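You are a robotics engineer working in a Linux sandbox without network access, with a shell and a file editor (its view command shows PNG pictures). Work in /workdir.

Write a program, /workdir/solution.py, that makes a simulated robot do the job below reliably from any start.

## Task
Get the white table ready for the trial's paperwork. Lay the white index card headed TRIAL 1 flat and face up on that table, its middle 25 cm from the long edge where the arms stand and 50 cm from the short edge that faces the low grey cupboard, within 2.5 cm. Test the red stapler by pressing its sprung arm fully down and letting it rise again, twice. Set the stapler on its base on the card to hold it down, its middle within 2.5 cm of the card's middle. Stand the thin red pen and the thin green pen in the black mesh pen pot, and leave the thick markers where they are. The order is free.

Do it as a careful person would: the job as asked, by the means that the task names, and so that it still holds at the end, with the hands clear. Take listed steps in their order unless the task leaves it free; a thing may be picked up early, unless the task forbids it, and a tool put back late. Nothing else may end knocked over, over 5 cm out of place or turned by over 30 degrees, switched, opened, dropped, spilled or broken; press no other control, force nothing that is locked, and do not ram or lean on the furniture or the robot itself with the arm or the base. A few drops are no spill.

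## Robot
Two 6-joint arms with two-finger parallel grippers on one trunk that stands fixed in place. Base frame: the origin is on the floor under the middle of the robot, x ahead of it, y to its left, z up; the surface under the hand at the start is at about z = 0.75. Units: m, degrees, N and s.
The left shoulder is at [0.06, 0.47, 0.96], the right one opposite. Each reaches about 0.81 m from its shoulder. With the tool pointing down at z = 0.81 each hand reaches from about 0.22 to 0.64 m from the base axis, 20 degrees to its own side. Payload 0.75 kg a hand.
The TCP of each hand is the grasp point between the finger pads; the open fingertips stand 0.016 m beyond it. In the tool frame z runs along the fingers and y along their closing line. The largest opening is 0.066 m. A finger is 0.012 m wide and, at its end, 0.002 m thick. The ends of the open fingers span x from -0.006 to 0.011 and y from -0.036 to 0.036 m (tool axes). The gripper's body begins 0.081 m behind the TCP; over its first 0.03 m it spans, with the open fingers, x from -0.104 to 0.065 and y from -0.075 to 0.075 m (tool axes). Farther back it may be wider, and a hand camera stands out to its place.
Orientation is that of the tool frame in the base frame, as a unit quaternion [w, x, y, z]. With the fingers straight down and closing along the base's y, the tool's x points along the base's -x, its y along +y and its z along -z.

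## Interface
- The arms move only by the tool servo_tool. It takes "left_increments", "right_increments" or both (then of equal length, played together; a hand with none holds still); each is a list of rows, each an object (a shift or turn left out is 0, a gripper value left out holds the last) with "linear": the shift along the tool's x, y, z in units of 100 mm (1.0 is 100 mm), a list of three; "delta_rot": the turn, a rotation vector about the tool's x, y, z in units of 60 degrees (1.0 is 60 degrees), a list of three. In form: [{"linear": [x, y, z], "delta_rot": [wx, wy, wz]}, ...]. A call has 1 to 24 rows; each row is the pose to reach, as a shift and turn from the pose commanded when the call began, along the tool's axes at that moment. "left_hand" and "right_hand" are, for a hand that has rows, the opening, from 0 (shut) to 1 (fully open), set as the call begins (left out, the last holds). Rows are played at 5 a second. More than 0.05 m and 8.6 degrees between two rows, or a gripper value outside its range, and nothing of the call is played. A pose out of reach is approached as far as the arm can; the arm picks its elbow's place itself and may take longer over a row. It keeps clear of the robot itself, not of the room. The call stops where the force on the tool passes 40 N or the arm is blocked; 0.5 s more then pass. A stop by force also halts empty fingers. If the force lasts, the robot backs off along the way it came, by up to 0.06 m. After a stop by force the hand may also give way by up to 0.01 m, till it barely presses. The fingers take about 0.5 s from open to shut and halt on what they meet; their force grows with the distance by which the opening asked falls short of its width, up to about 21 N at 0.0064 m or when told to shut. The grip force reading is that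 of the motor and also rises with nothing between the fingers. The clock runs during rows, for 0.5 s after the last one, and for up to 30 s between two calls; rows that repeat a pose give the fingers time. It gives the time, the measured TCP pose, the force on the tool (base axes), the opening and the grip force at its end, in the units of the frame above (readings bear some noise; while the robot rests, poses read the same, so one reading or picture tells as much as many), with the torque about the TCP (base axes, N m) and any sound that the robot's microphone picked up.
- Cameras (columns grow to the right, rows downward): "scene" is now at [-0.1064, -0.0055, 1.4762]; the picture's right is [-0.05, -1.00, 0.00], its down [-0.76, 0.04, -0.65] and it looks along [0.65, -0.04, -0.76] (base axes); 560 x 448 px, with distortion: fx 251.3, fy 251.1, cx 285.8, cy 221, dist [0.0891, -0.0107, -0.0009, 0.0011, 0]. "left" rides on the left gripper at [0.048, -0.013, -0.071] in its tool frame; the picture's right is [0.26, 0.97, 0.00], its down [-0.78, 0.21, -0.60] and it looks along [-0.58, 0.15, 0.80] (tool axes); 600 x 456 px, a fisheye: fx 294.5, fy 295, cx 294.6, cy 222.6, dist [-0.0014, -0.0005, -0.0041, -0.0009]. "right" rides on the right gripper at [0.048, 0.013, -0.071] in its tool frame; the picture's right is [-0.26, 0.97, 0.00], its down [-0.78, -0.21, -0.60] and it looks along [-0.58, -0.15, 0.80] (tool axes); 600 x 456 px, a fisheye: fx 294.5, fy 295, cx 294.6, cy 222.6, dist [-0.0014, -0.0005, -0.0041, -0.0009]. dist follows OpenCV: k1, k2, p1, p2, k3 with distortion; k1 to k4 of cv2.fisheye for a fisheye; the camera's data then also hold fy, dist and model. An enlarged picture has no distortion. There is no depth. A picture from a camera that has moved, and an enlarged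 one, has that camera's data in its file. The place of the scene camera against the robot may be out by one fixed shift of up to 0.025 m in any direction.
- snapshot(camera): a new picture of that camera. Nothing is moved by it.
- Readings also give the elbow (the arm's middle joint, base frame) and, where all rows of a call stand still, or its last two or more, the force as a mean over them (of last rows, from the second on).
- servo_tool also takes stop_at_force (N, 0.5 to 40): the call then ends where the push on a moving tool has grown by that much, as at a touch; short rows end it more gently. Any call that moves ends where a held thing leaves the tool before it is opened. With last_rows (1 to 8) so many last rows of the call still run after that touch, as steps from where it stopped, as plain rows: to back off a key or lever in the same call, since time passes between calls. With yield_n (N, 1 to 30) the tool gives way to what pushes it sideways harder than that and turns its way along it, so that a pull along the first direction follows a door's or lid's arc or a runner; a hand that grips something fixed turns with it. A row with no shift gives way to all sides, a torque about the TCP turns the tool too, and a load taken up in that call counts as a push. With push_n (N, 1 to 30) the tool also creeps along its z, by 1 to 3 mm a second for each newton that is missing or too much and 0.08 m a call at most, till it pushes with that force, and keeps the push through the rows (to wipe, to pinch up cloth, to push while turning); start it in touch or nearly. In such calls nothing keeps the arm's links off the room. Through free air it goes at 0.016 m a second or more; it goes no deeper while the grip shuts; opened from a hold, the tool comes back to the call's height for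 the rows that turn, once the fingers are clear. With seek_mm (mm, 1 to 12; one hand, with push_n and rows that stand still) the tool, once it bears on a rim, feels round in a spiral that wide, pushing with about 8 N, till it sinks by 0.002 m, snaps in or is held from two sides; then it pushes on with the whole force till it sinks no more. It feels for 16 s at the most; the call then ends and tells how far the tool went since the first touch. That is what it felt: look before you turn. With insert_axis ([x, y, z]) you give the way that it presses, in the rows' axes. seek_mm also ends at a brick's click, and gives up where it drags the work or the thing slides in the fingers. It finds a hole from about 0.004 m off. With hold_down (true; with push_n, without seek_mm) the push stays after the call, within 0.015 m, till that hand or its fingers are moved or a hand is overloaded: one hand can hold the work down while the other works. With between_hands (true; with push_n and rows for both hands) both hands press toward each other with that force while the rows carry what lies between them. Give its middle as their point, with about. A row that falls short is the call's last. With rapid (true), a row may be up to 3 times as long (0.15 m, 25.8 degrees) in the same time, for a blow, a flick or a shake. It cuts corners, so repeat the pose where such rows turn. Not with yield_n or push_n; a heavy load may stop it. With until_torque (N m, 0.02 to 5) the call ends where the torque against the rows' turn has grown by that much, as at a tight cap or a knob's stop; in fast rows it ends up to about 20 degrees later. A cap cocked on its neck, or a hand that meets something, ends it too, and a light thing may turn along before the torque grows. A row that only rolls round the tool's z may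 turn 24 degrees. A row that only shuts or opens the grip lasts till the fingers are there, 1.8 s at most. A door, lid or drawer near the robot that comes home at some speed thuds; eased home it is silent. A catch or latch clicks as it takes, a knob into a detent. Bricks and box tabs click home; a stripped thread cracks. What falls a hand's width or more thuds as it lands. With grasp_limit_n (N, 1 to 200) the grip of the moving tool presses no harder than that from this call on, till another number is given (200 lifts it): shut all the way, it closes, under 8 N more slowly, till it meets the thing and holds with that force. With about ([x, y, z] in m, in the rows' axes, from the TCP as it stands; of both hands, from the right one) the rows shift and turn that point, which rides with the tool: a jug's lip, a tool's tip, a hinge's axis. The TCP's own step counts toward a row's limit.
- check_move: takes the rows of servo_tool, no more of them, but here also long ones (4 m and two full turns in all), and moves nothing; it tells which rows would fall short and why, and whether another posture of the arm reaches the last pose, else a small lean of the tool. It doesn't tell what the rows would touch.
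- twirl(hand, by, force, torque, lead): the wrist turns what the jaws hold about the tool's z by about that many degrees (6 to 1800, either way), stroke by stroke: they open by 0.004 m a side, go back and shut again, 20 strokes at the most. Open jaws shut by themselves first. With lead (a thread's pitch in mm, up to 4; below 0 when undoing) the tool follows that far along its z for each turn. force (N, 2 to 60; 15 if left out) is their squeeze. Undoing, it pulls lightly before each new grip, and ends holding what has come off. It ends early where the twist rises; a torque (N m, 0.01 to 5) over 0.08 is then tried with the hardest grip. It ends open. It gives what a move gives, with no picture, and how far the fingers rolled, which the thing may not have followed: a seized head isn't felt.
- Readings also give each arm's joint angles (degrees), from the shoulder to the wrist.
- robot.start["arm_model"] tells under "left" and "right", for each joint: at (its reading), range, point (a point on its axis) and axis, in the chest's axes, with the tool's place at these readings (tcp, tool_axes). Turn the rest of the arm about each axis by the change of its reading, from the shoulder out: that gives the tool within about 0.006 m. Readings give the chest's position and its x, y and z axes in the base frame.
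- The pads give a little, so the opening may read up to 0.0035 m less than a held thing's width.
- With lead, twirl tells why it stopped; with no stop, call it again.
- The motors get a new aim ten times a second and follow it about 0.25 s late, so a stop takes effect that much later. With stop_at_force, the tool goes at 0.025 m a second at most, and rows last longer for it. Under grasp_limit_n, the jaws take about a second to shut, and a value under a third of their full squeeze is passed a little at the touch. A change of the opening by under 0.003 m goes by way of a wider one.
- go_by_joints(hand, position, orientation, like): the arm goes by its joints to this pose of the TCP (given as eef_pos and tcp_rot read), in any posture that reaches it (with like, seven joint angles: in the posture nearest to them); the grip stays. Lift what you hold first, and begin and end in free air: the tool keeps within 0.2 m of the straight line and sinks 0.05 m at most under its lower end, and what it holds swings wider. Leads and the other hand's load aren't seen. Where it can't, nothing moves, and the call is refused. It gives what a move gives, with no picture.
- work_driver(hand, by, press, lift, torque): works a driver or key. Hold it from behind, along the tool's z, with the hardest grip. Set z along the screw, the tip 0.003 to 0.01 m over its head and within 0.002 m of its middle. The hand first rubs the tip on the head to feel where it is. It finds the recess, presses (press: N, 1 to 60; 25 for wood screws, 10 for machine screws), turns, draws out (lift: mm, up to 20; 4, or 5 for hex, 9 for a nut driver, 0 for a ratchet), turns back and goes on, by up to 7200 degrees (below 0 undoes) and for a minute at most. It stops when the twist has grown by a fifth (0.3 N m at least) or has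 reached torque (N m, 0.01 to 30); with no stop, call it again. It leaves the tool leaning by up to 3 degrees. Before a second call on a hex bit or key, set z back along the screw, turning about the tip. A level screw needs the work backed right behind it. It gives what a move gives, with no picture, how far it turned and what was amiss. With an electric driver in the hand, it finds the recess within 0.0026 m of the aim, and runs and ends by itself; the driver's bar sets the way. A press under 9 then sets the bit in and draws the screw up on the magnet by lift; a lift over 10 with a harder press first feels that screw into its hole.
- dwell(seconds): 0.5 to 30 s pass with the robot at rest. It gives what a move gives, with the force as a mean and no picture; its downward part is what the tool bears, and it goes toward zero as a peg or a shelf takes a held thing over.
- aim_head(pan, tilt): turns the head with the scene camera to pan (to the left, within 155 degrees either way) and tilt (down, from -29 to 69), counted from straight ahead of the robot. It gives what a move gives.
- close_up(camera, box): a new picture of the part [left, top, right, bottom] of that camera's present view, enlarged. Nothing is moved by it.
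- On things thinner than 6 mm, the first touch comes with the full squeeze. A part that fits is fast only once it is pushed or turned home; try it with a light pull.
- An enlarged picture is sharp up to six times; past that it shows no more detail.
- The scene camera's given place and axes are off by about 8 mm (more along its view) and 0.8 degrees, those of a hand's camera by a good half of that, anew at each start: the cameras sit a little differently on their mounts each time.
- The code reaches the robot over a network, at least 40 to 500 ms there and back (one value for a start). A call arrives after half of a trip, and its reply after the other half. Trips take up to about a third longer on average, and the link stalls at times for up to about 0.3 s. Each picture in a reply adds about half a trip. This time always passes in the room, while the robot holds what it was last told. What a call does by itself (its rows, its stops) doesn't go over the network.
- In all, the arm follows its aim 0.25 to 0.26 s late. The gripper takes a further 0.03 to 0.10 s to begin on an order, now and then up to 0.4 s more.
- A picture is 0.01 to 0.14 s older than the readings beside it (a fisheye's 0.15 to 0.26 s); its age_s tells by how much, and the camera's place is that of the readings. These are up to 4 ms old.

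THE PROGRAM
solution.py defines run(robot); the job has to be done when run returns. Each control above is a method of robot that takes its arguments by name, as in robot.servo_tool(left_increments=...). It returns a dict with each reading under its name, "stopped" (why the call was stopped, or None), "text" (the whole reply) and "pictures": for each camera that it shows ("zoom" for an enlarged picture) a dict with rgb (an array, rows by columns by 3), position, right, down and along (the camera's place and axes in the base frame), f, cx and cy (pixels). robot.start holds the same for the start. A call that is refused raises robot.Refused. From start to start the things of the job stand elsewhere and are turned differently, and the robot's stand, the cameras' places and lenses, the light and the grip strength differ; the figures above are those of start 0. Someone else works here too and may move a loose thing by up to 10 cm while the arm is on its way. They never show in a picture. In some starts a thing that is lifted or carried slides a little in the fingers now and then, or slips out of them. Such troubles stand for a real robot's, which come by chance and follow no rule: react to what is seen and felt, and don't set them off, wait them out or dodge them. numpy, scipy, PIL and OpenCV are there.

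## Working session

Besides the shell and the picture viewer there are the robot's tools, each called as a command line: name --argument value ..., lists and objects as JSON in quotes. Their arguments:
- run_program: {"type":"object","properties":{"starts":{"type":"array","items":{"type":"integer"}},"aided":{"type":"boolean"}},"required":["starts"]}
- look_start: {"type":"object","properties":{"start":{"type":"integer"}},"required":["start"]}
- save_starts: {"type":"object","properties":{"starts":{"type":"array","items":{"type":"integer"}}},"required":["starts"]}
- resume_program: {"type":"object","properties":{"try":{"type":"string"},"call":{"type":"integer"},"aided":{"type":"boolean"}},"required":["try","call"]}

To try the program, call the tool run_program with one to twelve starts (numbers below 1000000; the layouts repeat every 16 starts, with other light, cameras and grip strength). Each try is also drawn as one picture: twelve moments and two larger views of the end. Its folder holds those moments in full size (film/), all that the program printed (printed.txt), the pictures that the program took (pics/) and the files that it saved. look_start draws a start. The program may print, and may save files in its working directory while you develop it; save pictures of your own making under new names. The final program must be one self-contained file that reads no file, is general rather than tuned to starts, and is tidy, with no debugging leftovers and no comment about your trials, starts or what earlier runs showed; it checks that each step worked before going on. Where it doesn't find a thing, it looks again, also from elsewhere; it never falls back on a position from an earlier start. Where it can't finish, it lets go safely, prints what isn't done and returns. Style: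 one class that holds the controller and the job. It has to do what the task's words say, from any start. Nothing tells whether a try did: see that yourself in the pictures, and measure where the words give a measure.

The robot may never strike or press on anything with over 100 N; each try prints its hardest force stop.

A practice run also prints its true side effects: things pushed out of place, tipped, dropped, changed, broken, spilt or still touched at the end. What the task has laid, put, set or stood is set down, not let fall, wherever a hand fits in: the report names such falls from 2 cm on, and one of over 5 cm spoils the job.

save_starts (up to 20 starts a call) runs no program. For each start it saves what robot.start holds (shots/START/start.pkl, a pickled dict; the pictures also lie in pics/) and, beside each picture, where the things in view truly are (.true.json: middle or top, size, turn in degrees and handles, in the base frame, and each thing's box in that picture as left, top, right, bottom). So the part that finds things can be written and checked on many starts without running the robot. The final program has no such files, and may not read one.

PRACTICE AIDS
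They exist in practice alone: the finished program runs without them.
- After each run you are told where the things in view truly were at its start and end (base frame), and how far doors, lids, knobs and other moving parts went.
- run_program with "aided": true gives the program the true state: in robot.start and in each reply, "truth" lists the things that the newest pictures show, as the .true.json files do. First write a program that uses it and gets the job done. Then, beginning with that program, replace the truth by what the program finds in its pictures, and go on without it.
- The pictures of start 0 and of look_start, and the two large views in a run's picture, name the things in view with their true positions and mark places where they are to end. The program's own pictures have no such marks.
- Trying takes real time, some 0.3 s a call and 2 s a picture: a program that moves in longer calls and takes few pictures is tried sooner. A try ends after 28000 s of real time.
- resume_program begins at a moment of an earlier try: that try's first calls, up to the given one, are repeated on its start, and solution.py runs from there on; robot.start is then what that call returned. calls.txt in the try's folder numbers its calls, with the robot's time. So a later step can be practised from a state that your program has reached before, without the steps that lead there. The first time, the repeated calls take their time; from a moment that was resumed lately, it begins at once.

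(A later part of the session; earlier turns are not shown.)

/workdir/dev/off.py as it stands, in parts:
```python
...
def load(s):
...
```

```bash
cd /workdir && for f in dev/off.py dev/t7.py dev/t8.py dev/base.py dev/kin.py dev/v.py dev/tr.py; do echo "#### $f"; cat $f; done; echo; echo '#### solution'; cat solution.py
```

```text
#### dev/off.py
import sys,pickle,json,time
src=open('src/a_head.py').read()+'''
STAPLER_BASE = grid((-0.073, 0.073), (-0.018, 0.018), (0.0, 0.008))
STAPLER_ARM = np.array([[x, s * w, z] for x, w, z in ((-.062,.013,.056),(-.062,.013,.044),(-.04,.0165,.054),(.065,.012,.04),(.065,.012,.028)) for s in (-1, 1)])
class J:
    camera_error={c:np.zeros(6) for c in('scene','left','right')}
'''+open('src/c_see.py').read()
exec(src)
np.set_printoptions(precision=1,suppress=True,linewidth=200,floatmode='fixed')
STARTS=[0,1,2,3,4,5,8,9,10,11,12,13]
def load(s):
    log=pickle.load(open(f'runs/006_start{s}/log.pkl','rb')); P={}; last=None
    for n,r in log:
        if 'left_eef_pos' in r: last=r
        if r.get('pictures') and n!='start': P.setdefault(n.split(':')[1],[]).append((list(r['pictures'].values())[0],last))
    T={}
    for t in log[0][1]['truth']:
        n=t['name']
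        if n=='pen': n='green' if 'red' in T else 'red'
        T[n]=t
    return P,T,log
def pose(m,h): return np.array(m[h+'_eef_pos']),Rotation.from_quat(m[h+'_tcp_rot'],scalar_first=True).as_matrix()
def calib(j,P,use=range(5),show=False):
    j.camera_error['scene']=np.zeros(6); obs=[]
    for h in HANDS:
        for k,(p,m) in enumerate(P['tip'+h]):
            if k not in use: continue
            pl,ax=pose(m,h); px=j.find_shut_tips(j.view(p,'scene'),pl,ax)
            if px is not None: obs.append((j.view(p,'scene'),pl+ax@TIP_CORNER,px))
    def f(x):
        r=[]
        for v,X,px in obs:
            w=Record(**vars(v)); w.eye=v.eye+x[:3]; w.axes=v.axes@Rotation.from_rotvec(x[3:]).as_matrix()
            r+=list((project(w,X)-px)/v.focal*((X-v.eye)@v.axes[:,2])/.002)
        return np.r_[r,x[:3]/.014,x[3:]/.009]
    r=least_squares(f,np.zeros(6)); j.camera_error['scene']=r.x
    if show: print('  n',len(obs),r.x[:3]*1000,np.degrees(r.x[3:]),'res',r.fun[:-6]*2)
#### dev/t7.py
exec(open('dev/off.py').read())
for s in STARTS:
    P,T,log=load(s); j=J(); print(s,end=''); calib(j,P,show=True)
    t=time.time(); c=j.chart([P['wide'][0][0]]+[p for p,_ in P['tile']],'scene',WORK_AREA); o='   '
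    for n,f in(('red',lambda:j.find_pen(c,'red')),('green',lambda:j.find_pen(c,'green')),('pen pot',lambda:j.find_pot(c)),('stapler',lambda:j.find_stapler(c)),('trial card',lambda:j.find_card(c))):
        r=f(); o+=f'{n[:7]} '+('NONE' if r is None else f"{(r.at-T[n]['centre'])[:2]*1000} {wrapped(r.yaw-T[n]['yaw']):.0f} s{r.score:.2f}")+' | '
    print(o,'%.1fs'%(time.time()-t))
#### dev/t8.py
exec(open('dev/off.py').read())
def sh(h): return np.array([.06,.47*SIDE[h],.96])
def calib2(j,P,use,lines=True,show=False):
    j.camera_error['scene']=np.zeros(6); obs=[]
    for i,h in enumerate(HANDS):
        for k,(p,m) in enumerate(P['tip'+h]):
            if k not in use: continue
            pl,ax=pose(m,h); px=j.find_shut_tips(j.view(p,'scene'),pl,ax)
            if px is not None: obs.append((j.view(p,'scene'),pl+ax@TIP_CORNER,px,i,k))
    c=j.chart([P['table'][0][0]],'scene',(.1,1.,-.72,.4)); v0=j.view(P['table'][0][0],'scene')
    e1=j.find_edge(c,0,(-.4,.35)); e2=j.find_edge(c,1,(.27,.85))
    ends=np.array([e.at+heading(e.yaw)*t for e in(e1,e2) for t in(-.25,.25)]); rays=(ends-v0.eye)@v0.axes
    def f(x):
        r=[]; dR=Rotation.from_rotvec(x[3:6]).as_matrix()
        for v,X,px,i,k in obs:
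            X=sh(HANDS[i])+about_z(x[6+i])@(X-sh(HANDS[i]))
            w=Record(**vars(v)); w.eye=v.eye+x[:3]; w.axes=v.axes@dR
            r+=list((project(w,X)-px)/v.focal*((X-v.eye)@v.axes[:,2])/.0015)
        d=rays@(v0.axes@dR).T; g=d[:,:2]/-d[:,2:]
        sq=wrapped(bearing(g[1]-g[0])-bearing(g[3]-g[2])-90)/.1*lines
        return np.r_[r,sq,x[:3]/.014,x[3:6]/.009,x[6:]/.8]
    r=least_squares(f,np.zeros(8),loss='soft_l1',f_scale=2); r=least_squares(f,r.x,loss='cauchy',f_scale=3); j.camera_error['scene']=r.x[:6]
    if show: print('  ',[o[4] for o in obs],r.x[:3]*1000,np.degrees(r.x[3:6]),r.x[6:],'res',r.fun[:-9]*1.5)
    return r.x
def goal(j,P):
    c=j.chart([P['table'][0][0]],'scene',(.1,1.,-.72,.4)); front=j.find_edge(c,0,(-.4,.35)); short=j.find_edge(c,1,(.27,.85))
    c=j.chart([P['side'][0][0],P['edge'][0][0]],'scene',(0,.4,-.1,1.15)); f2=j.find_edge(c,0,(0.,.5)); lg=j.find_edge(c,0,(.65,1.1))
    rel=lg.yaw-f2.yaw; 
    a=about_z(-f2.yaw)@(lg.at-f2.at)
    nrm=heading(short.yaw); base=front.at+heading(front.yaw)*(f2.at[1]-front.at[1])+about_z(front.yaw)@a
    g=np.linalg.solve([nrm[:2],heading(short.yaw+90)[:2]],[base@nrm+.25,short.at@heading(short.yaw+90)+.5])
    return g,rel,a[1],front.at[0],short.yaw,front.yaw-90
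if __name__=='__main__':
 for s in STARTS:
    P,T,log=load(s); j=J(); o=f'{s} '
    for use,ln in((range(5),1),((0,2,4),1),((0,2,4),0),((0,3),1)):
        calib2(j,P,use,ln,show=len(use)==5)
        g,*rest=goal(j,P); cc=T['trial card']['centre']
        card=j.find_card(j.chart([p for p,_ in P['tile']],'scene',(cc[0]-.1,cc[0]+.1,cc[1]-.1,cc[1]+.1)))
        e=(g-np.array(T['work table']['top'][:2])+[.01,.31])*1000
        o+=f'{e-(card.at-cc)[:2]*1000} '
    print(o,np.array(rest)*[1,1000,1000,1,1])
#### dev/base.py
import numpy as np, cv2, pickle, time
from scipy.spatial.transform import Rotation as Rot
np.set_printoptions(precision=4,suppress=True,linewidth=200)
DOWN=np.diag([-1.,1,-1])
def rz(a): return Rot.from_euler('z',a,degrees=True).as_matrix()
def lean(az,t):
    a=np.radians(az); return Rot.from_rotvec(np.radians(t)*np.array([np.sin(a),-np.cos(a),0])).as_matrix()
class B:
    def __init__(s,robot):
        s.r=robot; s.log=[]; s.last=robot.start; s.log.append(('start',robot.start))
        s.cmd={h:s.pose(h) for h in('left','right')}
    def pose(s,h):
        q=s.last[h+'_tcp_rot']; return np.array(s.last[h+'_eef_pos']),Rot.from_quat(q,scalar_first=True).as_matrix()
    def call(s,name,tag='',**k):
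        r=getattr(s.r,name)(**k); s.log.append((name+':'+tag,r))
        if 'left_eef_pos' in r: s.last=r
        return r
    def rows(s,h,p,R,step=.04,ang=7,hold=0):
        p0,R0=s.cmd[h]; d=R0.T@(np.array(p)-p0); w=Rot.from_matrix(R0.T@R).as_rotvec(degrees=True)
        n=int(max(1,np.ceil(np.linalg.norm(d)/step),np.ceil(np.linalg.norm(w)/ang)))
        return [dict(linear=list(d*t*10),delta_rot=list(w*t/60)) for t in list(np.arange(1,n+1)/n)+[1]*hold]
    def move(s,h,p,R,grip=None,step=.04,hold=0,tag='',**k):
        rows=s.rows(h,p,R,step,hold=hold)
        if len(rows)>24:
            p0,R0=s.cmd[h]; s.move(h,(p0+p)/2,R0@Rot.from_rotvec(Rot.from_matrix(R0.T@R).as_rotvec()/2).as_matrix(),grip,step,**k)
            return s.move(h,p,R,grip,step,hold,tag,**k)
        k[h+'_increments']=rows
        if grip is not None: k[h+'_hand']=grip
        r=s.call('servo_tool',tag,**k); s.cmd[h]=(np.array(p,float),R)
        s.show(h,tag); return r
    def show(s,h,tag=''):
        r=s.last; pm,Rm=s.pose(h); p,R=s.cmd[h]
        print(f"{r['time']:.1f} {tag} {h} cmd",p,'err',((pm-p)*1000).round(1),Rot.from_matrix(Rm@R.T).as_rotvec(degrees=True).round(1),'F',r[h+'_wrist_force'],'w',r[h+'_grip_width'],r[h+'_finger_force'],'stop',r['stopped'],list(r.get('pictures',{})))
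    def save(s): pickle.dump(s.log,open('log.pkl','wb'))
#### dev/kin.py
def ry(a): return Rot.from_euler('y',a,degrees=True).as_matrix()
SIDE={'left':-1,'right':1}
def fk(h,q):
    s=SIDE[h]; S=np.array([.06,-.47*s,.96]); A=rz(s*q[0]); Bm=A@ry(q[1]); C=Bm@ry(q[2])
    R=C@rz(s*q[3])@ry(q[4])@rz(s*q[5])
    return S+Bm@[.0596,0,.3]+C[:,2]*.3+R[:,2]*.1997,R
def ik(h,p,R):
    s=SIDE[h]; w=np.array(p)-.1997*R[:,2]-[.06,-.47*s,.96]
    az=np.degrees(np.arctan2(w[1],w[0])); d=np.linalg.norm(w); l1=np.hypot(.0596,.3); l2=.3; off=np.degrees(np.arctan2(.0596,.3))
    if d>.595: return []
    bend=np.degrees(np.arccos((d*d-l1*l1-l2*l2)/(2*l1*l2))); a=np.degrees(np.arccos((d*d+l1*l1-l2*l2)/(2*l1*d)))
    q2=np.degrees(np.arctan2(np.hypot(*w[:2]),w[2]))-a-off; q4=bend+off
    M=(rz(az)@ry(q2+q4)).T@R
    e=Rot.from_matrix(M).as_euler('ZYZ',degrees=True); out=[]
    for a,b,c in (e,(e[0]+180,-e[1],e[2]+180)):
        q=(np.array([s*az,q2,q4,s*a,b,s*c])+180)%360-180
        if q[1]<68 and abs(q[3])<150 and abs(q[5])<170 and -100<q[4]<120: out.append(q)
    return out
#### dev/v.py
import sys,cv2,numpy as np,glob
# usage: v.py dir cols n n n ...
d=sys.argv[1]; cols=int(sys.argv[2]); ims=[]
for n in sys.argv[3:]:
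    f=glob.glob(f'{d}/pics/{int(n):03d}_*.png')[0] if n.isdigit() else glob.glob(f'{d}/{n}')[0]
    im=cv2.imread(f); k=min(600/im.shape[1],470/im.shape[0]); im=cv2.resize(im,None,fx=k,fy=k,interpolation=cv2.INTER_AREA)
    o=np.zeros((470,600,3),np.uint8); o[:im.shape[0],:im.shape[1]]=im
    cv2.putText(o,f.split('/')[-1][:-4],(5,462),0,.6,(0,255,255),2); ims.append(o)
while len(ims)%cols: ims.append(ims[0]*0)
cv2.imwrite('dev/a.png',np.vstack([np.hstack(ims[i:i+cols]) for i in range(0,len(ims),cols)]))
#### dev/tr.py
import json,pickle,sys
for s in (map(int,sys.argv[1:]) if len(sys.argv)>1 else range(16)):
    T={}
    for c in ('scene','left','right'):
        for t in json.load(open(f'shots/{s}/pics/000_{c}.true.json'))['things']:
            T[(t['name'],str(t.get('centre')))]=t
    d=pickle.load(open(f'shots/{s}/start.pkl','rb'))
    p=d['pictures']['scene']
    print(s,p['f'],end=' | ')
    for k,t in sorted(T.items()):
        if t['name']=='stapler arm': continue
        print(t['name'],t.get('centre',t.get('top'))[:2],t.get('yaw'),t.get('size') if t['name'] in('work table',) else '',end=' | ')
    print()

#### solution
import numpy as np,cv2,pickle,json
from scipy.spatial.transform import Rotation as Rot
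class Cam:
    def __init__(s,p):
        s.rgb=p.get('rgb'); s.pos=np.array(p['position'],float)
        R=np.array([p['right'],p['down'],p['along']],float).T
        u,_,v=np.linalg.svd(R); s.R=u@v
        s.K=np.array([[p['f'],0,p['cx']],[0,p.get('fy',p['f']),p['cy']],[0,0,1.]])
        s.model=p.get('model'); s.dist=np.array(p.get('dist',[0]*5),float)
    def project(s,P):
        P=np.asarray(P,float); sh=P.shape[:-1]
        c=(P.reshape(-1,3)-s.pos)@s.R
        if s.model=='fisheye':
            r=np.hypot(c[:,0],c[:,1])+1e-12; th=np.arctan2(r,c[:,2]); k=s.dist
            d=th*(1+k[0]*th**2+k[1]*th**4+k[2]*th**6+k[3]*th**8)
            d=np.where(th>1.4,9,d)
            x,y=c[:,0]*d/r,c[:,1]*d/r
        else:
            z=np.maximum(c[:,2],1e-6); a,b=c[:,0]/z,c[:,1]/z; r2=np.minimum(a*a+b*b,5); k1,k2,p1,p2,k3=s.dist
            g=1+k1*r2+k2*r2**2+k3*r2**3
            x=a*g+2*p1*a*b+p2*(r2+2*a*a); y=b*g+p1*(r2+2*b*b)+2*p2*a*b
        return np.stack([s.K[0,0]*x+s.K[0,2],s.K[1,1]*y+s.K[1,2]],-1).reshape(sh+(2,))
    def rays(s,uv):
        uv=np.asarray(uv,float).reshape(-1,1,2)
        n=(cv2.fisheye.undistortPoints(uv,s.K,s.dist[:4]) if s.model=='fisheye' else cv2.undistortPointsIter(uv,s.K,s.dist,None,None,(3,50,1e-9))).reshape(-1,2)
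        d=np.c_[n,np.ones(len(n))]@s.R.T
        return d/np.linalg.norm(d,axis=1,keepdims=True)
    def onplane(s,uv,z=.75):
        d=s.rays(uv); return s.pos+d*((z-s.pos[2])/d[:,2:3])
    def top(s,x0,x1,y0,y1,res=.002,z=.75):
        X,Y=np.meshgrid(np.arange(x1,x0,-res),np.arange(y1,y0,-res),indexing='ij')
        uv=s.project(np.stack([X,Y,X*0+z],-1)).astype(np.float32)
        return cv2.remap(s.rgb,uv[...,0],uv[...,1],cv2.INTER_LINEAR)
def corners(t):
    c=np.array(t['centre']);h=np.array(t['size'])/2
    R=Rot.from_euler('z',t['yaw'],degrees=True).as_matrix()
    return np.array([c+R@(h*[a,b,d]) for a in(-1,1) for b in(-1,1) for d in(-1,1)])
import numpy as np, cv2, pickle, time
from scipy.spatial.transform import Rotation as Rot
np.set_printoptions(precision=4,suppress=True,linewidth=200)
DOWN=np.diag([-1.,1,-1])
def rz(a): return Rot.from_euler('z',a,degrees=True).as_matrix()
def lean(az,t):
    a=np.radians(az); return Rot.from_rotvec(np.radians(t)*np.array([np.sin(a),-np.cos(a),0])).as_matrix()
class B:
    def __init__(s,robot):
        s.r=robot; s.log=[]; s.last=robot.start; s.log.append(('start',robot.start))
        s.cmd={h:s.pose(h) for h in('left','right')}
    def pose(s,h):
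        q=s.last[h+'_tcp_rot']; return np.array(s.last[h+'_eef_pos']),Rot.from_quat(q,scalar_first=True).as_matrix()
    def call(s,name,tag='',**k):
        r=getattr(s.r,name)(**k); s.log.append((name+':'+tag,r))
        if 'left_eef_pos' in r: s.last=r
        return r
    def rows(s,h,p,R,step=.04,ang=7,hold=0):
        p0,R0=s.cmd[h]; d=R0.T@(np.array(p)-p0); w=Rot.from_matrix(R0.T@R).as_rotvec(degrees=True)
        n=int(max(1,np.ceil(np.linalg.norm(d)/step),np.ceil(np.linalg.norm(w)/ang)))
        return [dict(linear=list(d*t*10),delta_rot=list(w*t/60)) for t in list(np.arange(1,n+1)/n)+[1]*hold]
    def move(s,h,p,R,grip=None,step=.04,hold=0,tag='',**k):
        rows=s.rows(h,p,R,step,hold=hold)
        if len(rows)>24:
            p0,R0=s.cmd[h]; s.move(h,(p0+p)/2,R0@Rot.from_rotvec(Rot.from_matrix(R0.T@R).as_rotvec()/2).as_matrix(),grip,step,**k)
            return s.move(h,p,R,grip,step,hold,tag,**k)
        k[h+'_increments']=rows
        if grip is not None: k[h+'_hand']=grip
        r=s.call('servo_tool',tag,**k); s.cmd[h]=(np.array(p,float),R)
        s.show(h,tag); return r
    def show(s,h,tag=''):
        r=s.last; pm,Rm=s.pose(h); p,R=s.cmd[h]
        print(f"{r['time']:.1f} {tag} {h} cmd",p,'err',((pm-p)*1000).round(1),Rot.from_matrix(Rm@R.T).as_rotvec(degrees=True).round(1),'F',r[h+'_wrist_force'],'w',r[h+'_grip_width'],r[h+'_finger_force'],'stop',r['stopped'],list(r.get('pictures',{})))
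    def save(s): pickle.dump(s.log,open('log.pkl','wb'))
def ry(a): return Rot.from_euler('y',a,degrees=True).as_matrix()
SIDE={'left':-1,'right':1}
def fk(h,q):
    s=SIDE[h]; S=np.array([.06,-.47*s,.96]); A=rz(s*q[0]); Bm=A@ry(q[1]); C=Bm@ry(q[2])
    R=C@rz(s*q[3])@ry(q[4])@rz(s*q[5])
    return S+Bm@[.0596,0,.3]+C[:,2]*.3+R[:,2]*.1997,R
def ik(h,p,R):
    s=SIDE[h]; w=np.array(p)-.1997*R[:,2]-[.06,-.47*s,.96]
    az=np.degrees(np.arctan2(w[1],w[0])); d=np.linalg.norm(w); l1=np.hypot(.0596,.3); l2=.3; off=np.degrees(np.arctan2(.0596,.3))
    if d>.595: return []
    bend=np.degrees(np.arccos((d*d-l1*l1-l2*l2)/(2*l1*l2))); a=np.degrees(np.arccos((d*d+l1*l1-l2*l2)/(2*l1*d)))
    q2=np.degrees(np.arctan2(np.hypot(*w[:2]),w[2]))-a-off; q4=bend+off
    M=(rz(az)@ry(q2+q4)).T@R
    e=Rot.from_matrix(M).as_euler('ZYZ',degrees=True); out=[]
    for a,b,c in (e,(e[0]+180,-e[1],e[2]+180)):
        q=(np.array([s*az,q2,q4,s*a,b,s*c])+180)%360-180
        if q[1]<68 and abs(q[3])<150 and abs(q[5])<170 and -100<q[4]<120: out.append(q)
    return out
import sys
def run(robot):
    so=sys.stdout; sys.stdout=open('out.txt','w')
    b=B(robot)
    def goq(h,q):
        p,R=fk(h,q)
        r=b.call('go_by_joints',hand=h,position=list(p),orientation=list(Rot.from_matrix(R).as_quat(scalar_first=True)),like=list(np.insert(q,2,0.)))
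        b.cmd[h]=(np.array(p),R); b.show(h,'go')
    def zoom(P,tag):
        uv=sc.project(np.array(P)); lo=np.clip(uv.min(0),0,[559,447]); hi=np.clip(uv.max(0),0,[559,447])
        r=b.call('close_up',tag,camera='scene',box=[*map(float,lo),*map(float,hi)]); print(tag,lo,hi,r['text'],r['pictures']['zoom']['rgb'].shape)
    def area(x0,x1,y0,y1,z=.75): return [[x,y,z] for x in(x0,x1) for y in (y0,y1)]
    PARK=np.array([0,-35,105,0,100,0.])
    try:
        goq('left',np.array([35,15,65,0,100,35.]))
        b.call('aim_head',pan=65,tilt=42); sc=Cam(b.call('snapshot','side',camera='scene')['pictures']['scene'])
        zoom(area(0,.35,.3,1.3),'edge')
        for h in('left','right'): goq(h,PARK)
        b.call('aim_head',pan=0,tilt=52); sc=Cam(b.call('snapshot','wide',camera='scene')['pictures']['scene'])
        zoom(area(.2,1.2,-.62,.3),'table')
        for y0,y1 in((-.5,-.05),(-.18,.28),(.15,.62)): zoom(area(.19,.75,y0,y1),'tile')
        for h in('left','right'):
            s=-SIDE[h]
            b.move(h,*b.cmd[h],grip=0)
            for x,y in((.26,.3),(.42,.27),(.5,.12),(.36,.02),(.25,.08)):
                p=np.array([x,y*s,.92]); d=p-sc.pos; az=np.degrees(np.arctan2(d[1],d[0])); el=np.degrees(np.arctan2(np.hypot(*d[:2]),-d[2]))
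                R=lean(az,min(0,el-45))@rz(az)@DOWN
                qs=ik(h,p,R)
                if not qs: print('no ik',p); continue
                goq(h,min(qs,key=lambda q:abs(q[3]))); b.call('dwell',seconds=.5); b.show(h)
                p=b.pose(h)[0]
                zoom(area(p[0]-.12,p[0]+.12,p[1]-.12,p[1]+.12,p[2]),'tip'+h)
            b.move(h,*b.cmd[h],grip=1,hold=2); b.call('snapshot','fingers',camera=h)
            goq(h,PARK)
    finally: b.save(); sys.stdout.close(); sys.stdout=so
```

```bash
cd /workdir && python3 dev/tr.py | cut -c1-700; cat dev/e3.py; cat dev/t9.py; nproc; ls runs/005_start0; cat runs/005_start0/printed.txt | head -80
```

```text
0 251.3 | pen [0.286, -0.001] -71.0  | pen [0.523, 0.147] -104.0  | pen pot [0.412, 0.42] 66.0  | stapler [0.516, -0.121] 0.0  | trial card [0.268, 0.23] 90.0  | work table [0.43, 0.31] 0.0 [0.5, 1.58] | 
1 213.9 | pen [0.32, 0.014] 60.0  | pen [0.61, 0.138] 127.0  | pen pot [0.612, 0.358] 31.0  | stapler [0.572, -0.077] 0.0  | trial card [0.271, 0.349] 90.0  | work table [0.48, 0.36] 0.0 [0.5, 1.58] | 
2 263.3 | block [0.543, 0.517] 0.0  | kitchen scale [0.53, -0.37] -90.0  | pen [0.302, -0.235] 56.0  | pen [0.461, 0.202] 26.0  | pen pot [0.42, 0.368] 148.0  | stapler [0.529, -0.043] 0.0  | trial card [0.3, 0.178] 90.0  | work table [0.38, 0.31] 0.0 [0.5, 1.58] | 
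3 263.4 | pen [0.293, -0.284] -128.0  | pen [0.396, 0.205] 128.0  | pen pot [0.572, 0.154] 61.0  | stapler [0.502, -0.214] 0.0  | trial card [0.28, 0.14] 90.0  | work table [0.43, 0.31] 0.0 [0.5, 1.58] | 
4 248.3 | kitchen scale [0.58, -0.37] -90.0  | kitchen scale tare button [0.494, -0.425] None  | pen [0.357, -0.154] 54.0  | pen [0.526, 0.249] -175.0  | pen pot [0.56, 0.154] -1.0  | stapler [0.504, -0.095] 0.0  | trial card [0.237, 0.07] 90.0  | work table [0.43, 0.31] 0.0 [0.5, 1.58] | 
5 202.1 | pen [0.233, -0.117] 79.0  | pen [0.616, 0.185] 156.0  | pen pot [0.619, 0.292] 134.0  | stapler [0.63, -0.137] 0.0  | trial card [0.334, 0.101] 90.0  | work table [0.43, 0.31] 0.0 [0.5, 1.58] | 
6 205.6 | kitchen scale tare button [0.494, -0.425] None  | pen [0.306, -0.019] 64.0  | pen [0.566, 0.124] 108.0  | pen pot [0.581, 0.403] 116.0  | stapler [0.456, -0.145] 0.0  | trial card [0.259, 0.16] 90.0  | work table [0.43, 0.31] 0.0 [0.5, 1.58] | 
7 209.5 | block [0.569, 0.485] 0.0  | pen [0.281, -0.258] 32.0  | pen [0.4, 0.25] -46.0  | pen pot [0.401, 0.385] 17.0  | stapler [0.432, -0.112] 0.0  | trial card [0.26, 0.218] 90.0  | work table [0.48, 0.31] 0.0 [0.5, 1.58] | 
8 283.4 | block [0.543, 0.391] 0.0  | pen [0.37, -0.148] -104.0  | pen [0.549, 0.09] -84.0  | pen pot [0.466, 0.242] -3.0  | stapler [0.519, -0.216] 0.0  | trial card [0.372, 0.067] 90.0  | work table [0.38, 0.31] 0.0 [0.5, 1.58] | 
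9 242.3 | kitchen scale tare button [0.544, -0.375] None  | pen [0.27, -0.131] -74.0  | pen [0.433, 0.192] 21.0  | pen pot [0.614, 0.314] 65.0  | stapler [0.543, -0.079] 0.0  | trial card [0.383, 0.019] 90.0  | work table [0.48, 0.36] 0.0 [0.5, 1.58] | 
10 262.7 | pen [0.292, -0.289] 128.0  | pen [0.351, 0.143] 149.0  | pen pot [0.548, 0.244] 77.0  | stapler [0.42, -0.179] 0.0  | trial card [0.215, 0.154] 90.0  | work table [0.43, 0.26] 0.0 [0.5, 1.58] | 
11 236.0 | pen [0.275, -0.316] 170.0  | pen [0.508, 0.167] 162.0  | pen pot [0.579, 0.288] -70.0  | stapler [0.588, -0.173] 0.0  | trial card [0.212, 0.135] 90.0  | work table [0.43, 0.31] 0.0 [0.5, 1.58] | 
12 274.0 | pen [0.355, -0.197] 81.0  | pen [0.591, 0.176] -151.0  | pen pot [0.523, 0.454] -20.0  | stapler [0.491, -0.197] 0.0  | trial card [0.248, 0.136] 90.0  | work table [0.48, 0.31] 0.0 [0.5, 1.58] | 
13 258.0 | block [0.593, 0.405] 0.0  | pen [0.33, -0.238] 41.0  | pen [0.53, -0.047] -99.0  | pen pot [0.601, 0.156] 56.0  | stapler [0.491, -0.156] 0.0  | trial card [0.35, 0.075] 90.0  | work table [0.43, 0.26] 0.0 [0.5, 1.58] | 
14 251.7 | pen [0.292, -0.085] 132.0  | pen [0.611, 0.202] -47.0  | pen pot [0.567, 0.379] 124.0  | stapler [0.47, -0.15] 0.0  | trial card [0.437, 0.144] 90.0  | work table [0.48, 0.31] 0.0 [0.5, 1.58] | 
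15 244.0 | pen [0.345, -0.094] -155.0  | pen [0.43, 0.229] -19.0  | pen pot [0.59, 0.357] 153.0  | stapler [0.512, -0.17] 0.0  | trial card [0.275, 0.191] 90.0  | work table [0.48, 0.36] 0.0 [0.5, 1.58] | 
import sys
def run(robot):
    so=sys.stdout; sys.stdout=open('out.txt','w')
    b=B(robot)
    def T(n): return [t for t in b.last['truth'] if t['name']==n][0]
    def joints(h): return np.delete(b.last[h+'_joint angles'],2)
    def go(h,p,R):
        q=min(ik(h,p,R),key=lambda q:abs(q[3]))
        r=b.call('go_by_joints',hand=h,position=list(p),orientation=list(Rot.from_matrix(R).as_quat(scalar_first=True)),like=list(np.insert(q,2,0.)))
        b.cmd[h]=(np.array(p),R); b.show(h,'go')
    Z=np.array([0,0,1.])
    try:
        card=np.array(T('trial card')['centre']); goal=np.array(T('work table')['top'])+[-.01,-.31,0]
        hd=np.array(T('stapler arm')['handles'][0]); st=np.array(T('stapler')['centre'])
        R=lean(40,12)@DOWN; h='right'
        p=hd-R@[.002,0,.016]
        b.move(h,p+.06*Z,R,grip=.1)
        for dz in np.arange(.012,-.056,-.004):
            r=b.move(h,p+dz*Z,R,step=.01,hold=1); print('    arm',T('stapler arm')['now'],'z',r['right_eef_pos'],[l for l in r['text'].split('\n') if 'sound' in l or 'heard' in l])
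            if r['stopped'] or r['right_wrist_force'][2]>31: break
        b.call('snapshot',camera='right')
        b.move(h,p+.1*Z,R,step=.02);print(T('stapler arm'),T('stapler'))
        b.move(h,[.35,-.3,1.],DOWN,grip=1)
        h='left'; R=lean(-45,20)@rz(-45)@DOWN
        p=card-R@[.008,0,.016]
        b.move(h,p+.06*Z,R,grip=.6)
        for dz in np.arange(.012,-.03,-.003):
            r=b.move(h,p+dz*Z,R,step=.01,hold=1)
            if r['left_wrist_force'][2]>10: break
        b.call('snapshot',camera='left')
        d=goal-card; d[2]=0
        for t in np.linspace(0,1,9)[1:]:
            b.move(h,p+dz*Z+d*t,R,step=.01); print('    card',T('trial card'),card+d*t)
        b.call('snapshot',camera='left')
        b.move(h,p+d+.1*Z,R,step=.02); print(T('trial card'))
        b.move(h,[.3,.3,1.05],DOWN,grip=1)
        h='right'; R=lean(0,20)@DOWN; p=st+[0.0,0,0.003]
        b.move(h,p+.12*Z,R,grip=1); b.call('snapshot',camera='right')
        b.move(h,p+.02*Z,R,step=.02);b.move(h,p,R,step=.01)
        b.move(h,p,R,grip=0,hold=4); print(T('stapler'),T('stapler arm')); b.call('snapshot',camera='right')
        b.move(h,p+.07*Z,R,step=.01); print(T('stapler'))
        sc=Cam(robot.start['pictures']['scene']); uv=sc.project(p+.04*Z); b.call('close_up',camera='scene',box=[uv[0]-46,uv[1]-37,uv[0]+46,uv[1]+37])
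        c=np.array(T('trial card')['centre']); c[2]=p[2]
        b.move(h,c+.07*Z,R,step=.015); print(T('stapler'))
        b.move(h,c,R,step=.01); print(T('stapler'))
        b.move(h,c,R,grip=1,hold=3); b.move(h,c+.15*Z,R); print(T('stapler'),T('trial card'))
    finally: b.save(); sys.stdout.close(); sys.stdout=so
__name__='x'; exec(open('dev/t8.py').read())
D=[]
for s in STARTS[::2]+[9]:
    P,T,log=load(s); j=J(); calib2(j,P,(0,2,3,4)); c0=np.array(T['stapler']['centre']); area=(c0[0]-.11,c0[0]+.17,c0[1]-.09,c0[1]+.09)
    D.append([j.chart([p for p,_ in P['tile']],'scene',area),np.array([*c0[:2],0.]),c0])
    c=j.chart([log[0][1]['pictures']['right']],'right',area)
    if c.hidden.mean()<.1: D.append([c,np.array([*c0[:2],0.]),c0])
def model(m):
    m=np.array(m)/1000
    arm=[(m[0],m[1],m[2]),(m[3],m[4],m[5]),(-.04,m[6],.056),(m[7],m[8],m[9]),(m[10],m[11],m[12]),(m[13],m[14],m[15])]
    base=[(-.075,.01,.002),(-.066,.019,.002),(.07,m[16],.002),(.07,m[16],m[17])]
    return [np.array([[x,s*w,z] for x,w,z in part for s in(-1,1)]) for part in(arm,base)]
def like(c,pose,M,draw=False):
    red,dark,bare=morph(c.colour['red'],cv2.MORPH_OPEN,9) if draw else c.colour['red'],c.dark,~c.filled
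    g=Record(at=at_height(pose,TABLE_Z),yaw=pose[2])
    arm,base=(J.outline(cells_of(c,placed(g,p)),red.shape) for p in M); base&=~arm
    if draw:
        im=np.full(red.shape+(3,),200,np.uint8); im[dark]=60; im[red]=(0,0,200); im=cv2.resize(im,None,fx=1,fy=1)
        for k,col in((arm,(0,255,255)),(base,(0,255,0))): im[k&~morph(k,cv2.MORPH_ERODE,3)]=col
        return im
    return 1-(np.sum(arm^red)+np.sum(base&bare)+.3*np.sum(base&~dark)+.5*np.sum(dark&~c.hidden&~base&~arm))/arm.sum()
m=np.array([-68,8,48,-60,14,48,9,-20,16.5,42,66,13,30,64,11,40,18,8.])
for it in range(5):
    M=model(m)
    for d in D: d[1],sc=climb(lambda p:like(d[0],p,M),d[1],[.0007,.0007,.7])
    m,sc=climb(lambda m:np.mean([like(d[0],d[1],model(m)) for d in D]),m,[.5]*len(m)); print(m,sc)
M=model(m)
for d in D: print((d[1][:2]-d[2][:2])*1000,round(d[1][2]),round(like(d[0],d[1],M),2),end='; ')
cv2.imwrite('dev/a.png',np.hstack([like(d[0],d[1],M,True)[:279] for d in D[:10]]))
2
calls.txt
film
film.png
log.pkl
out.txt
pics
printed.txt
solution.py
```

View /workdir/start0/pics/000_scene.png

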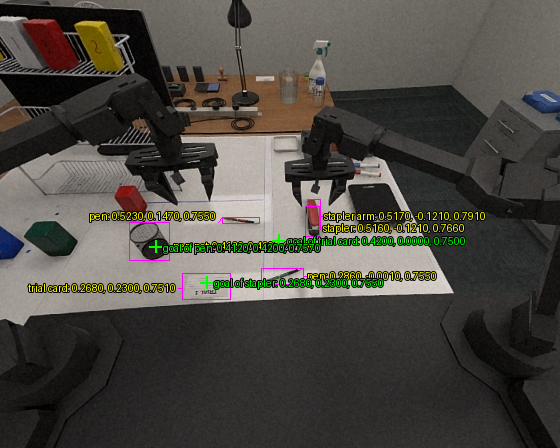

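```bash
cd /workdir && cut -c1-260 runs/005_start0/out.txt | head -130
```

```text
1.9  right cmd [ 0.4754 -0.1232  0.882 ] err [0.4 2.2 7.2] [ 0.6  0.  -0.2] F [0.0, -0.2, 4.2] w 0.0071 0.0 stop None []
3.9  right cmd [ 0.4754 -0.1232  0.834 ] err [1.1 2.5 8.5] [ 0.7 -0.2 -0.1] F [3.0, 2.4, 6.0] w 0.0071 0.1 stop None []
    arm -0.0 z [0.4765, -0.1207, 0.8425] []
5.2  right cmd [ 0.4754 -0.1232  0.83  ] err [1.  2.1 8.4] [ 0.8 -0.2 -0.1] F [2.4, 2.5, 5.5] w 0.0071 0.0 stop None []
    arm -0.0 z [0.4764, -0.1211, 0.8384] []
6.4  right cmd [ 0.4754 -0.1232  0.826 ] err [0.6 2.4 7.4] [ 0.6 -0.1 -0.1] F [-1.7, -1.0, 4.2] w 0.0071 0.0 stop None []
    arm -0.0 z [0.476, -0.1208, 0.8334] []
7.6  right cmd [ 0.4754 -0.1232  0.822 ] err [1.5 3.  8.5] [ 0.7 -0.2 -0.1] F [1.4, 1.7, 4.5] w 0.0071 0.1 stop None []
    arm -0.0 z [0.4769, -0.1202, 0.8305] []
8.9  right cmd [ 0.4754 -0.1232  0.818 ] err [1.2 2.7 8.8] [ 0.7 -0.2 -0.1] F [2.7, 2.6, 5.2] w 0.0071 0.0 stop None []
    arm 0.0 z [0.4766, -0.1205, 0.8268] []
10.1  right cmd [ 0.4754 -0.1232  0.814 ] err [1.2 2.8 8.5] [ 0.7 -0.1 -0.1] F [-2.6, -3.0, 6.1] w 0.0071 0.1 stop None []
    arm 2.3 z [0.4766, -0.1204, 0.8225] []
11.4  right cmd [ 0.4754 -0.1232  0.81  ] err [ 1.6  3.7 10.3] [ 0.9 -0.3 -0.1] F [1.1, 1.9, 7.0] w 0.0071 0.9 stop None []
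    arm 3.5 z [0.477, -0.1195, 0.8203] []
12.6  right cmd [ 0.4754 -0.1232  0.806 ] err [ 1.9  3.8 10.7] [ 0.9 -0.3 -0.1] F [-0.6, 0.1, 7.2] w 0.0071 0.1 stop None []
    arm 5.7 z [0.4773, -0.1194, 0.8167] []
13.8  right cmd [ 0.4754 -0.1232  0.802 ] err [ 1.9  4.  11.7] [ 0.9 -0.3 -0.1] F [0.7, 1.2, 9.4] w 0.0071 0.8 stop None []
    arm 7.3 z [0.4773, -0.1192, 0.8137] []
15.1  right cmd [ 0.4754 -0.1232  0.798 ] err [ 1.6  4.3 12.4] [ 1.  -0.4 -0.1] F [1.5, 1.1, 12.2] w 0.0074 0.7 stop None []
    arm 9.0 z [0.477, -0.1189, 0.8104] ['heard: thud']
16.3  right cmd [ 0.4754 -0.1232  0.794 ] err [ 1.8  4.7 16.3] [ 1.1 -0.6 -0.1] F [-2.5, -2.8, 15.6] w 0.0077 1.2 stop None []
    arm 9.0 z [0.4772, -0.1185, 0.8103] []
17.6  right cmd [ 0.4754 -0.1232  0.79  ] err [ 2.7  5.8 20.5] [ 1.4 -0.9 -0.1] F [-6.5, -5.2, 17.6] w 0.0074 1.1 stop None []
    arm 9.0 z [0.4781, -0.1174, 0.8105] []
18.8  right cmd [ 0.4754 -0.1232  0.786 ] err [ 3.1  6.3 24.5] [ 1.6 -1.  -0.1] F [-8.6, -7.3, 21.7] w 0.0077 1.9 stop None []
    arm 9.0 z [0.4785, -0.1169, 0.8105] []
20.0  right cmd [ 0.4754 -0.1232  0.782 ] err [ 3.6  7.1 28.2] [ 1.7 -1.1  0.1] F [-13.8, -10.8, 26.3] w 0.0081 2.7 stop None []
    arm 9.0 z [0.479, -0.1161, 0.8102] []
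21.2  right cmd [ 0.4754 -0.1232  0.778 ] err [ 4.3  7.7 32.4] [ 1.8 -1.4 -0.1] F [-15.4, -11.1, 29.3] w 0.0084 2.4 stop None []
    arm 9.0 z [0.4797, -0.1155, 0.8104] []
22.5  right cmd [ 0.4754 -0.1232  0.774 ] err [ 4.9  9.1 36.5] [ 2.2 -1.7  0.1] F [-15.8, -11.6, 33.2] w 0.0084 3.3 stop None []
    arm 9.0 z [0.4803, -0.1141, 0.8105] []
25.5  right cmd [ 0.4754 -0.1232  0.922 ] err [ -2.8   0.1 -18.6] [-0.8  1.8  0.1] F [0.3, 0.5, -8.1] w 0.0071 0.1 stop None []
{'name': 'stapler arm', 'centre': [0.521, -0.118, 0.791], 'handles': [[0.479, -0.118, 0.806]], 'moves': 'turns', 'axis': [-0.01, -1.0, 0.0], 'pivot': [0.578, -0.119, 0.774], 'now': -0.0, 'shut_open': [0.0, 9.0]} {'name': 'stapler', 'centre': [0.519, -0.118, 0.
27.5  right cmd [ 0.35 -0.3   1.  ] err [ 1.9  5.3 -6.8] [ 0.7  0.3 -0.2] F [10.5, 6.8, 1.6] w 0.0657 0.0 stop None []
29.9  left cmd [0.2694 0.2286 0.8288] err [ 2.3 -5.2  6.1] [-0.8 -0.4  0.3] F [0.3, -2.4, 6.5] w 0.04 0.1 stop None []
32.0  left cmd [0.2694 0.2286 0.7808] err [ 2.7 -4.   5.6] [-0.7 -0.7 -0.2] F [-0.9, -2.0, 6.9] w 0.04 0.0 stop None []
33.2  left cmd [0.2694 0.2286 0.7778] err [ 3.  -3.9  5.4] [-0.7 -0.7 -0.1] F [-0.9, -3.4, 6.1] w 0.04 0.0 stop None []
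34.4  left cmd [0.2694 0.2286 0.7748] err [ 2.8 -3.2  5.3] [-0.7 -0.7 -0.2] F [-1.8, -0.5, 6.6] w 0.04 0.0 stop None []
35.6  left cmd [0.2694 0.2286 0.7718] err [ 2.5 -3.   5.1] [-0.6 -0.4 -0.1] F [-2.1, -1.4, 4.3] w 0.04 0.1 stop None []
36.8  left cmd [0.2694 0.2286 0.7688] err [ 2.4 -2.8  5.4] [-0.6 -0.6 -0.2] F [-4.5, 0.0, 4.8] w 0.04 0.0 stop None []
38.0  left cmd [0.2694 0.2286 0.7658] err [ 1.9 -2.3  4.7] [-0.4 -0.4 -0. ] F [-4.6, 2.0, 4.8] w 0.04 0.1 stop None []
39.3  left cmd [0.2694 0.2286 0.7628] err [ 1.9 -1.9  5.1] [-0.4 -0.3 -0.2] F [-6.9, 4.0, 7.2] w 0.04 0.0 stop None []
40.6  left cmd [0.2694 0.2286 0.7598] err [ 2.3 -1.9  7.5] [-0.5 -0.4 -0.1] F [-10.7, 8.4, 13.2] w 0.04 0.2 stop None []
42.7  left cmd [0.2884 0.1998 0.7598] err [ 2.  -1.1  8.1] [-1.  -1.1 -0.2] F [-8.7, 11.4, 12.0] w 0.04 0.0 stop None []
    card {'name': 'trial card', 'centre': [0.289, 0.202, 0.751], 'size': [0.127, 0.076, 0.002], 'yaw': 90.0, 'tilt': 0, 'foot_top_z': [0.75, 0.752]} [0.287  0.2013 0.751 ]
44.5  left cmd [0.3074 0.1711 0.7598] err [ 2.1 -0.3  7.7] [-0.9 -0.8  0. ] F [-7.5, 10.4, 10.9] w 0.04 0.6 stop None []
    card {'name': 'trial card', 'centre': [0.309, 0.175, 0.751], 'size': [0.127, 0.076, 0.002], 'yaw': 90.0, 'tilt': 0, 'foot_top_z': [0.75, 0.752]} [0.306  0.1725 0.751 ]
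46.1  left cmd [0.3264 0.1423 0.7598] err [ 2.5 -0.4  7.8] [-0.9 -0.8  0. ] F [-6.9, 11.0, 8.6] w 0.04 0.2 stop None []
    card {'name': 'trial card', 'centre': [0.329, 0.147, 0.751], 'size': [0.127, 0.076, 0.002], 'yaw': 90.0, 'tilt': 0, 'foot_top_z': [0.75, 0.752]} [0.325  0.1437 0.751 ]
47.8  left cmd [0.3454 0.1136 0.7598] err [ 3.7 -0.4  7.7] [-0.9 -0.7  0.1] F [-7.7, 10.9, 8.4] w 0.04 0.4 stop None []
    card {'name': 'trial card', 'centre': [0.349, 0.12, 0.751], 'size': [0.127, 0.076, 0.002], 'yaw': 90.0, 'tilt': 0, 'foot_top_z': [0.75, 0.752]} [0.344 0.115 0.751]
49.5  left cmd [0.3644 0.0848 0.7598] err [ 2.5 -0.4  7.7] [-0.7 -0.6  0.2] F [-7.9, 11.7, 7.2] w 0.04 0.2 stop None []
    card {'name': 'trial card', 'centre': [0.366, 0.092, 0.751], 'size': [0.127, 0.076, 0.002], 'yaw': 89.0, 'tilt': 0, 'foot_top_z': [0.75, 0.752]} [0.363  0.0862 0.751 ]
51.1  left cmd [0.3834 0.0561 0.7598] err [ 2.6 -0.5  7.6] [-0.6 -0.6  0.2] F [-8.1, 13.4, 7.6] w 0.04 0.0 stop None []
    card {'name': 'trial card', 'centre': [0.385, 0.065, 0.751], 'size': [0.127, 0.076, 0.002], 'yaw': 89.0, 'tilt': 0, 'foot_top_z': [0.75, 0.752]} [0.382  0.0575 0.751 ]
52.8  left cmd [0.4024 0.0273 0.7598] err [2.3 0.1 7.5] [-0.5 -0.5  0. ] F [-9.3, 13.9, 6.5] w 0.04 0.0 stop None []
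    card {'name': 'trial card', 'centre': [0.403, 0.038, 0.751], 'size': [0.127, 0.076, 0.002], 'yaw': 89.0, 'tilt': 0, 'foot_top_z': [0.75, 0.752]} [0.401  0.0287 0.751 ]
54.5  left cmd [ 0.4214 -0.0014  0.7598] err [2.6 1.  7.7] [-0.4 -0.5  0.2] F [-10.7, 16.1, 5.8] w 0.04 0.2 stop None []
    card {'name': 'trial card', 'centre': [0.421, 0.012, 0.751], 'size': [0.127, 0.076, 0.002], 'yaw': 89.0, 'tilt': 0, 'foot_top_z': [0.75, 0.752]} [0.42  0.    0.751]
57.0  left cmd [ 0.4214 -0.0014  0.8688] err [ -1.4   4.  -24.2] [1.9 1.2 0.1] F [1.1, -0.3, -8.5] w 0.04 0.0 stop None []
{'name': 'trial card', 'centre': [0.418, 0.014, 0.751], 'size': [0.127, 0.076, 0.002], 'yaw': 89.0, 'tilt': 0, 'foot_top_z': [0.75, 0.752]}
59.8  left cmd [0.3  0.3  1.05] err [ 2.9 -2.4 -2.2] [ 0.   0.2 -0.5] F [10.3, -8.8, 2.6] w 0.066 0.2 stop None []
62.0  right cmd [ 0.516 -0.121  0.889] err [-2.9 -0.4  3.6] [0.5 0.5 0.1] F [-12.2, -12.1, 0.4] w 0.0657 0.0 stop None []
64.3  right cmd [ 0.516 -0.121  0.789] err [2.2 4.  8.5] [ 0.6 -0.2 -0.1] F [3.7, 2.0, 5.1] w 0.0657 0.0 stop None []
65.7  right cmd [ 0.516 -0.121  0.769] err [1.9 4.3 7.3] [ 0.7 -0.   0. ] F [0.1, 1.1, 5.7] w 0.0657 0.1 stop None []
67.9  right cmd [ 0.516 -0.121  0.769] err [2.9 3.9 7.8] [ 0.6 -0.3  0.1] F [3.7, 4.7, 6.9] w 0.0298 21.1 stop None []
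{'name': 'stapler', 'centre': [0.52, -0.115, 0.766], 'size': [0.15, 0.038, 0.032], 'yaw': -2.0, 'tilt': 1, 'foot_top_z': [0.75, 0.783]} {'name': 'stapler arm', 'centre': [0.521, -0.115, 0.791], 'handles': [[0.48, -0.114, 0.806]], 'moves': 'turns', 'axis': [-0.
70.6  right cmd [ 0.516 -0.121  0.839] err [ -5.5  -3.6 -25.8] [-1.5  2.2 -0.1] F [-0.9, -1.5, -11.1] w 0.0298 20.9 stop None []
{'name': 'stapler', 'centre': [0.512, -0.122, 0.803], 'size': [0.15, 0.038, 0.032], 'yaw': -2.0, 'tilt': 1, 'foot_top_z': [0.785, 0.821]}
74.3  right cmd [0.418 0.014 0.839] err [ 0.1 -0.9  1.4] [-0.1  0.4  0.1] F [-13.6, -22.5, -2.6] w 0.0298 20.8 stop None []
{'name': 'stapler', 'centre': [0.419, 0.016, 0.829], 'size': [0.15, 0.038, 0.032], 'yaw': -2.0, 'tilt': 1, 'foot_top_z': [0.812, 0.846]}
76.5  right cmd [0.418 0.014 0.769] err [ 2.   1.7 10.3] [ 0.1 -0.2  0. ] F [-8.0, -13.4, 7.7] w 0.0298 20.5 stop None []
{'name': 'stapler', 'centre': [0.421, 0.018, 0.768], 'size': [0.15, 0.038, 0.032], 'yaw': -2.0, 'tilt': 1, 'foot_top_z': [0.752, 0.785]}
78.8  right cmd [0.418 0.014 0.769] err [ 2.1  2.1 10.1] [ 0.3 -0.3  0.2] F [6.6, 11.7, 0.1] w 0.0657 0.0 stop None []
80.4  right cmd [0.418 0.014 0.919] err [  0.3  -1.3 -20.9] [-1.6  0.8 -0.1] F [0.1, 0.8, -7.5] w 0.0657 0.1 stop None []
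{'name': 'stapler', 'centre': [0.421, 0.012, 0.768], 'size': [0.15, 0.038, 0.032], 'yaw': -1.0, 'tilt': 0, 'foot_top_z': [0.752, 0.784]} {'name': 'trial card', 'centre': [0.419, 0.008, 0.751], 'size': [0.127, 0.076, 0.002], 'yaw': 90.0, 'tilt': 0, 'foot_top_z'
```

```bash
cd /workdir && python3 -c "
import pickle
log=pickle.load(open('runs/005_start0/log.pkl','rb'))
print(log[5][1]['text'][:1500]); print(log[5][1].keys())
print(log[0][1]['truth'])
print(log[0][1]['arm_model'])
"; python3 dev/v.py runs/005_start0 3 $(ls runs/005_start0/pics/*.png | grep -v 000_ | sed 's#runs/005_start0/##' | head -6)
```

```text
time: 7.6
left_eef_pos: [0.2995, 0.1901, 1.0998]
left_tcp_rot: [-0.005, -0.001, 1.0, 0.004]
left_wrist_force: [0.1, -0.9, 0.9]
left_torque: [0.14, 0.02, 0.03]
left_grip_width: 0.066
left_finger_force: 0.0
left_joint angles: [49.4, 2.7, 0.0, 79.1, 0.2, 98.8, 49.5]
left_elbow: [0.108, 0.4139, 1.2568]
right_eef_pos: [0.4769, -0.1202, 0.8305]
right_tcp_rot: [0.082, 0.001, 0.994, 0.073]
right_wrist_force: [1.4, 1.7, 4.5]
right_torque: [-0.26, 0.25, -0.02]
right_grip_width: 0.0071
right_finger_force: 0.1
right_joint angles: [39.8, 38.1, 0.0, 78.4, 0.6, 50.9, 39.6]
right_elbow: [0.2378, -0.321, 1.1591]
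right joints allow a turn about the tool's z of: [130.0, -210.0]
chest position: [0.0001, 0.0, 0.96]
chest axes: [[1.0, 0.0, 0.0], [0.0, 1.0, 0.0], [0.0, 0.0, 1.0]]
head pan, tilt: [-3.1, 49.3]
dict_keys(['stopped', 'text', 'time', 'left_eef_pos', 'left_tcp_rot', 'left_wrist_force', 'left_torque', 'left_grip_width', 'left_finger_force', 'left_joint angles', 'left_elbow', 'right_eef_pos', 'right_tcp_rot', 'right_wrist_force', 'right_torque', 'right_grip_width', 'right_finger_force', 'right_joint angles', 'right_elbow', "right joints allow a turn about the tool's z of", 'chest position', 'chest axes', 'head pan, tilt', 'truth', 'pictures'])
[{'name': 'trial card', 'centre': [0.268, 0.23, 0.751], 'size': [0.127, 0.076, 0.002], 'yaw': 90.0, 'tilt': 0, 'foot_top_z': [0.75, 0.752]}, {'name': 'work table', 'top': [0.43, 0.31, 0.75], 'size': [0.5, 1.58], 'yaw': 0.0}, {'name': 'stapler arm', 'centre': [0.517, -0.121, 0.791], 'handles': [[0.476, -0.121, 0.806]], 'moves': 'turns', 'axis': [0.0, -1.0, 0.0], 'pivot': [0.575, -0.121, 0.774], 'now': -0.0, 'shut_open': [0.0, 9.0]}, {'name': 'stapler', 'centre': [0.516, -0.121, 0.766], 'size': [0.15, 0.038, 0.032], 'yaw': 0.0, 'tilt': 0, 'foot_top_z': [0.75, 0.782]}, {'name': 'pen', 'centre': [0.523, 0.147, 0.755], 'size': [0.142, 0.012, 0.01], 'yaw': -104.0, 'tilt': 0, 'foot_top_z': [0.75, 0.76]}, {'name': 'pen pot', 'centre': [0.412, 0.42, 0.799], 'size': [0.08, 0.08, 0.098], 'yaw': 66.0, 'tilt': 0, 'foot_top_z': [0.75, 0.848]}, {'name': 'pen', 'centre': [0.286, -0.001, 0.755], 'size': [0.142, 0.012, 0.01], 'yaw': -71.0, 'tilt': 0, 'foot_top_z': [0.75, 0.76]}]
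{'left': {'at': [49.49, 2.7, 0.0, 79.07, -0.03, 98.81, 49.46], 'range': [[-175.0, 175.0], [-104.0, 70.0], [0.0, 0.0], [2.0, 178.0], [-175.0, 175.0], [-105.0, 126.0], [-175.0, 175.0]], 'point': [[0.06, 0.47, -0.048], [0.06, 0.47, 0.0], [0.06, 0.47, 0.0], [0.1078, 0.414, 0.2969], [0.2364, 0.2636, 0.3255], [0.3007, 0.1883, 0.3398], [0.3, 0.1892, 0.2351]], 'axis': [[0.0, 0.0, -1.0], [0.7603, 0.6496, 0.0], [0.0, 0.0, 0.0], [0.7603, 0.6496, 0.0], [-0.6429, 0.7525, -0.1432], [0.7602, 0.6496, 0.0006], [0.0061, -0.008, 0.9999]], 'slides': [False, False, False, False, False, False, False], 'tcp': [0.2995, 0.1899, 0.1401], 'tool_axes': [[-1.0, -0.0004, 0.0053], [-0.0004, 1.0, 0.008], [-0.0053, 0.008, -1.0]]}, 'right': {'at': [53.43, 24.16, 0.0, 61.44, -0.08, 95.27, 53.28], 'range': [[-175.0, 175.0], [-104.0, 70.0], [0.0, 0.0], [2.0, 178.0], [-175.0, 175.0], [-105.0, 126.0], [-175.0, 175.0]], 'point': [[0.06, -0.47, -0.0481], [0.06, -0.47, 0.0], [0.06, -0.47, 0.0], [0.1656, -0.3277, 0.2493], [0.2844, -0.1676, 0.2647], [0.3438, -0.0875, 0.2723], [0.3429, -0.0889, 0.1676]], 'axis': [[0.0, 0.0, 1.0], [-0.8031, 0.5959, 0.0], [0.0, 0.0, 0.0], [-0.8031, 0.5959, 0.0], [0.5941, 0.8007, 0.0766], [-0.803, 0.596, -0.0014], [-0.008, -0.0132, -0.9999]], 'slides': [False, False, False, False, False, False, False], 'tcp': [0.3423, -0.0902, 0.0726], 'tool_axes': [[-1.0, -0.0016, 0.0073], [-0.0017, 0.9999, -0.0132], [-0.0072, -0.0132, -0.9999]]}}
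```

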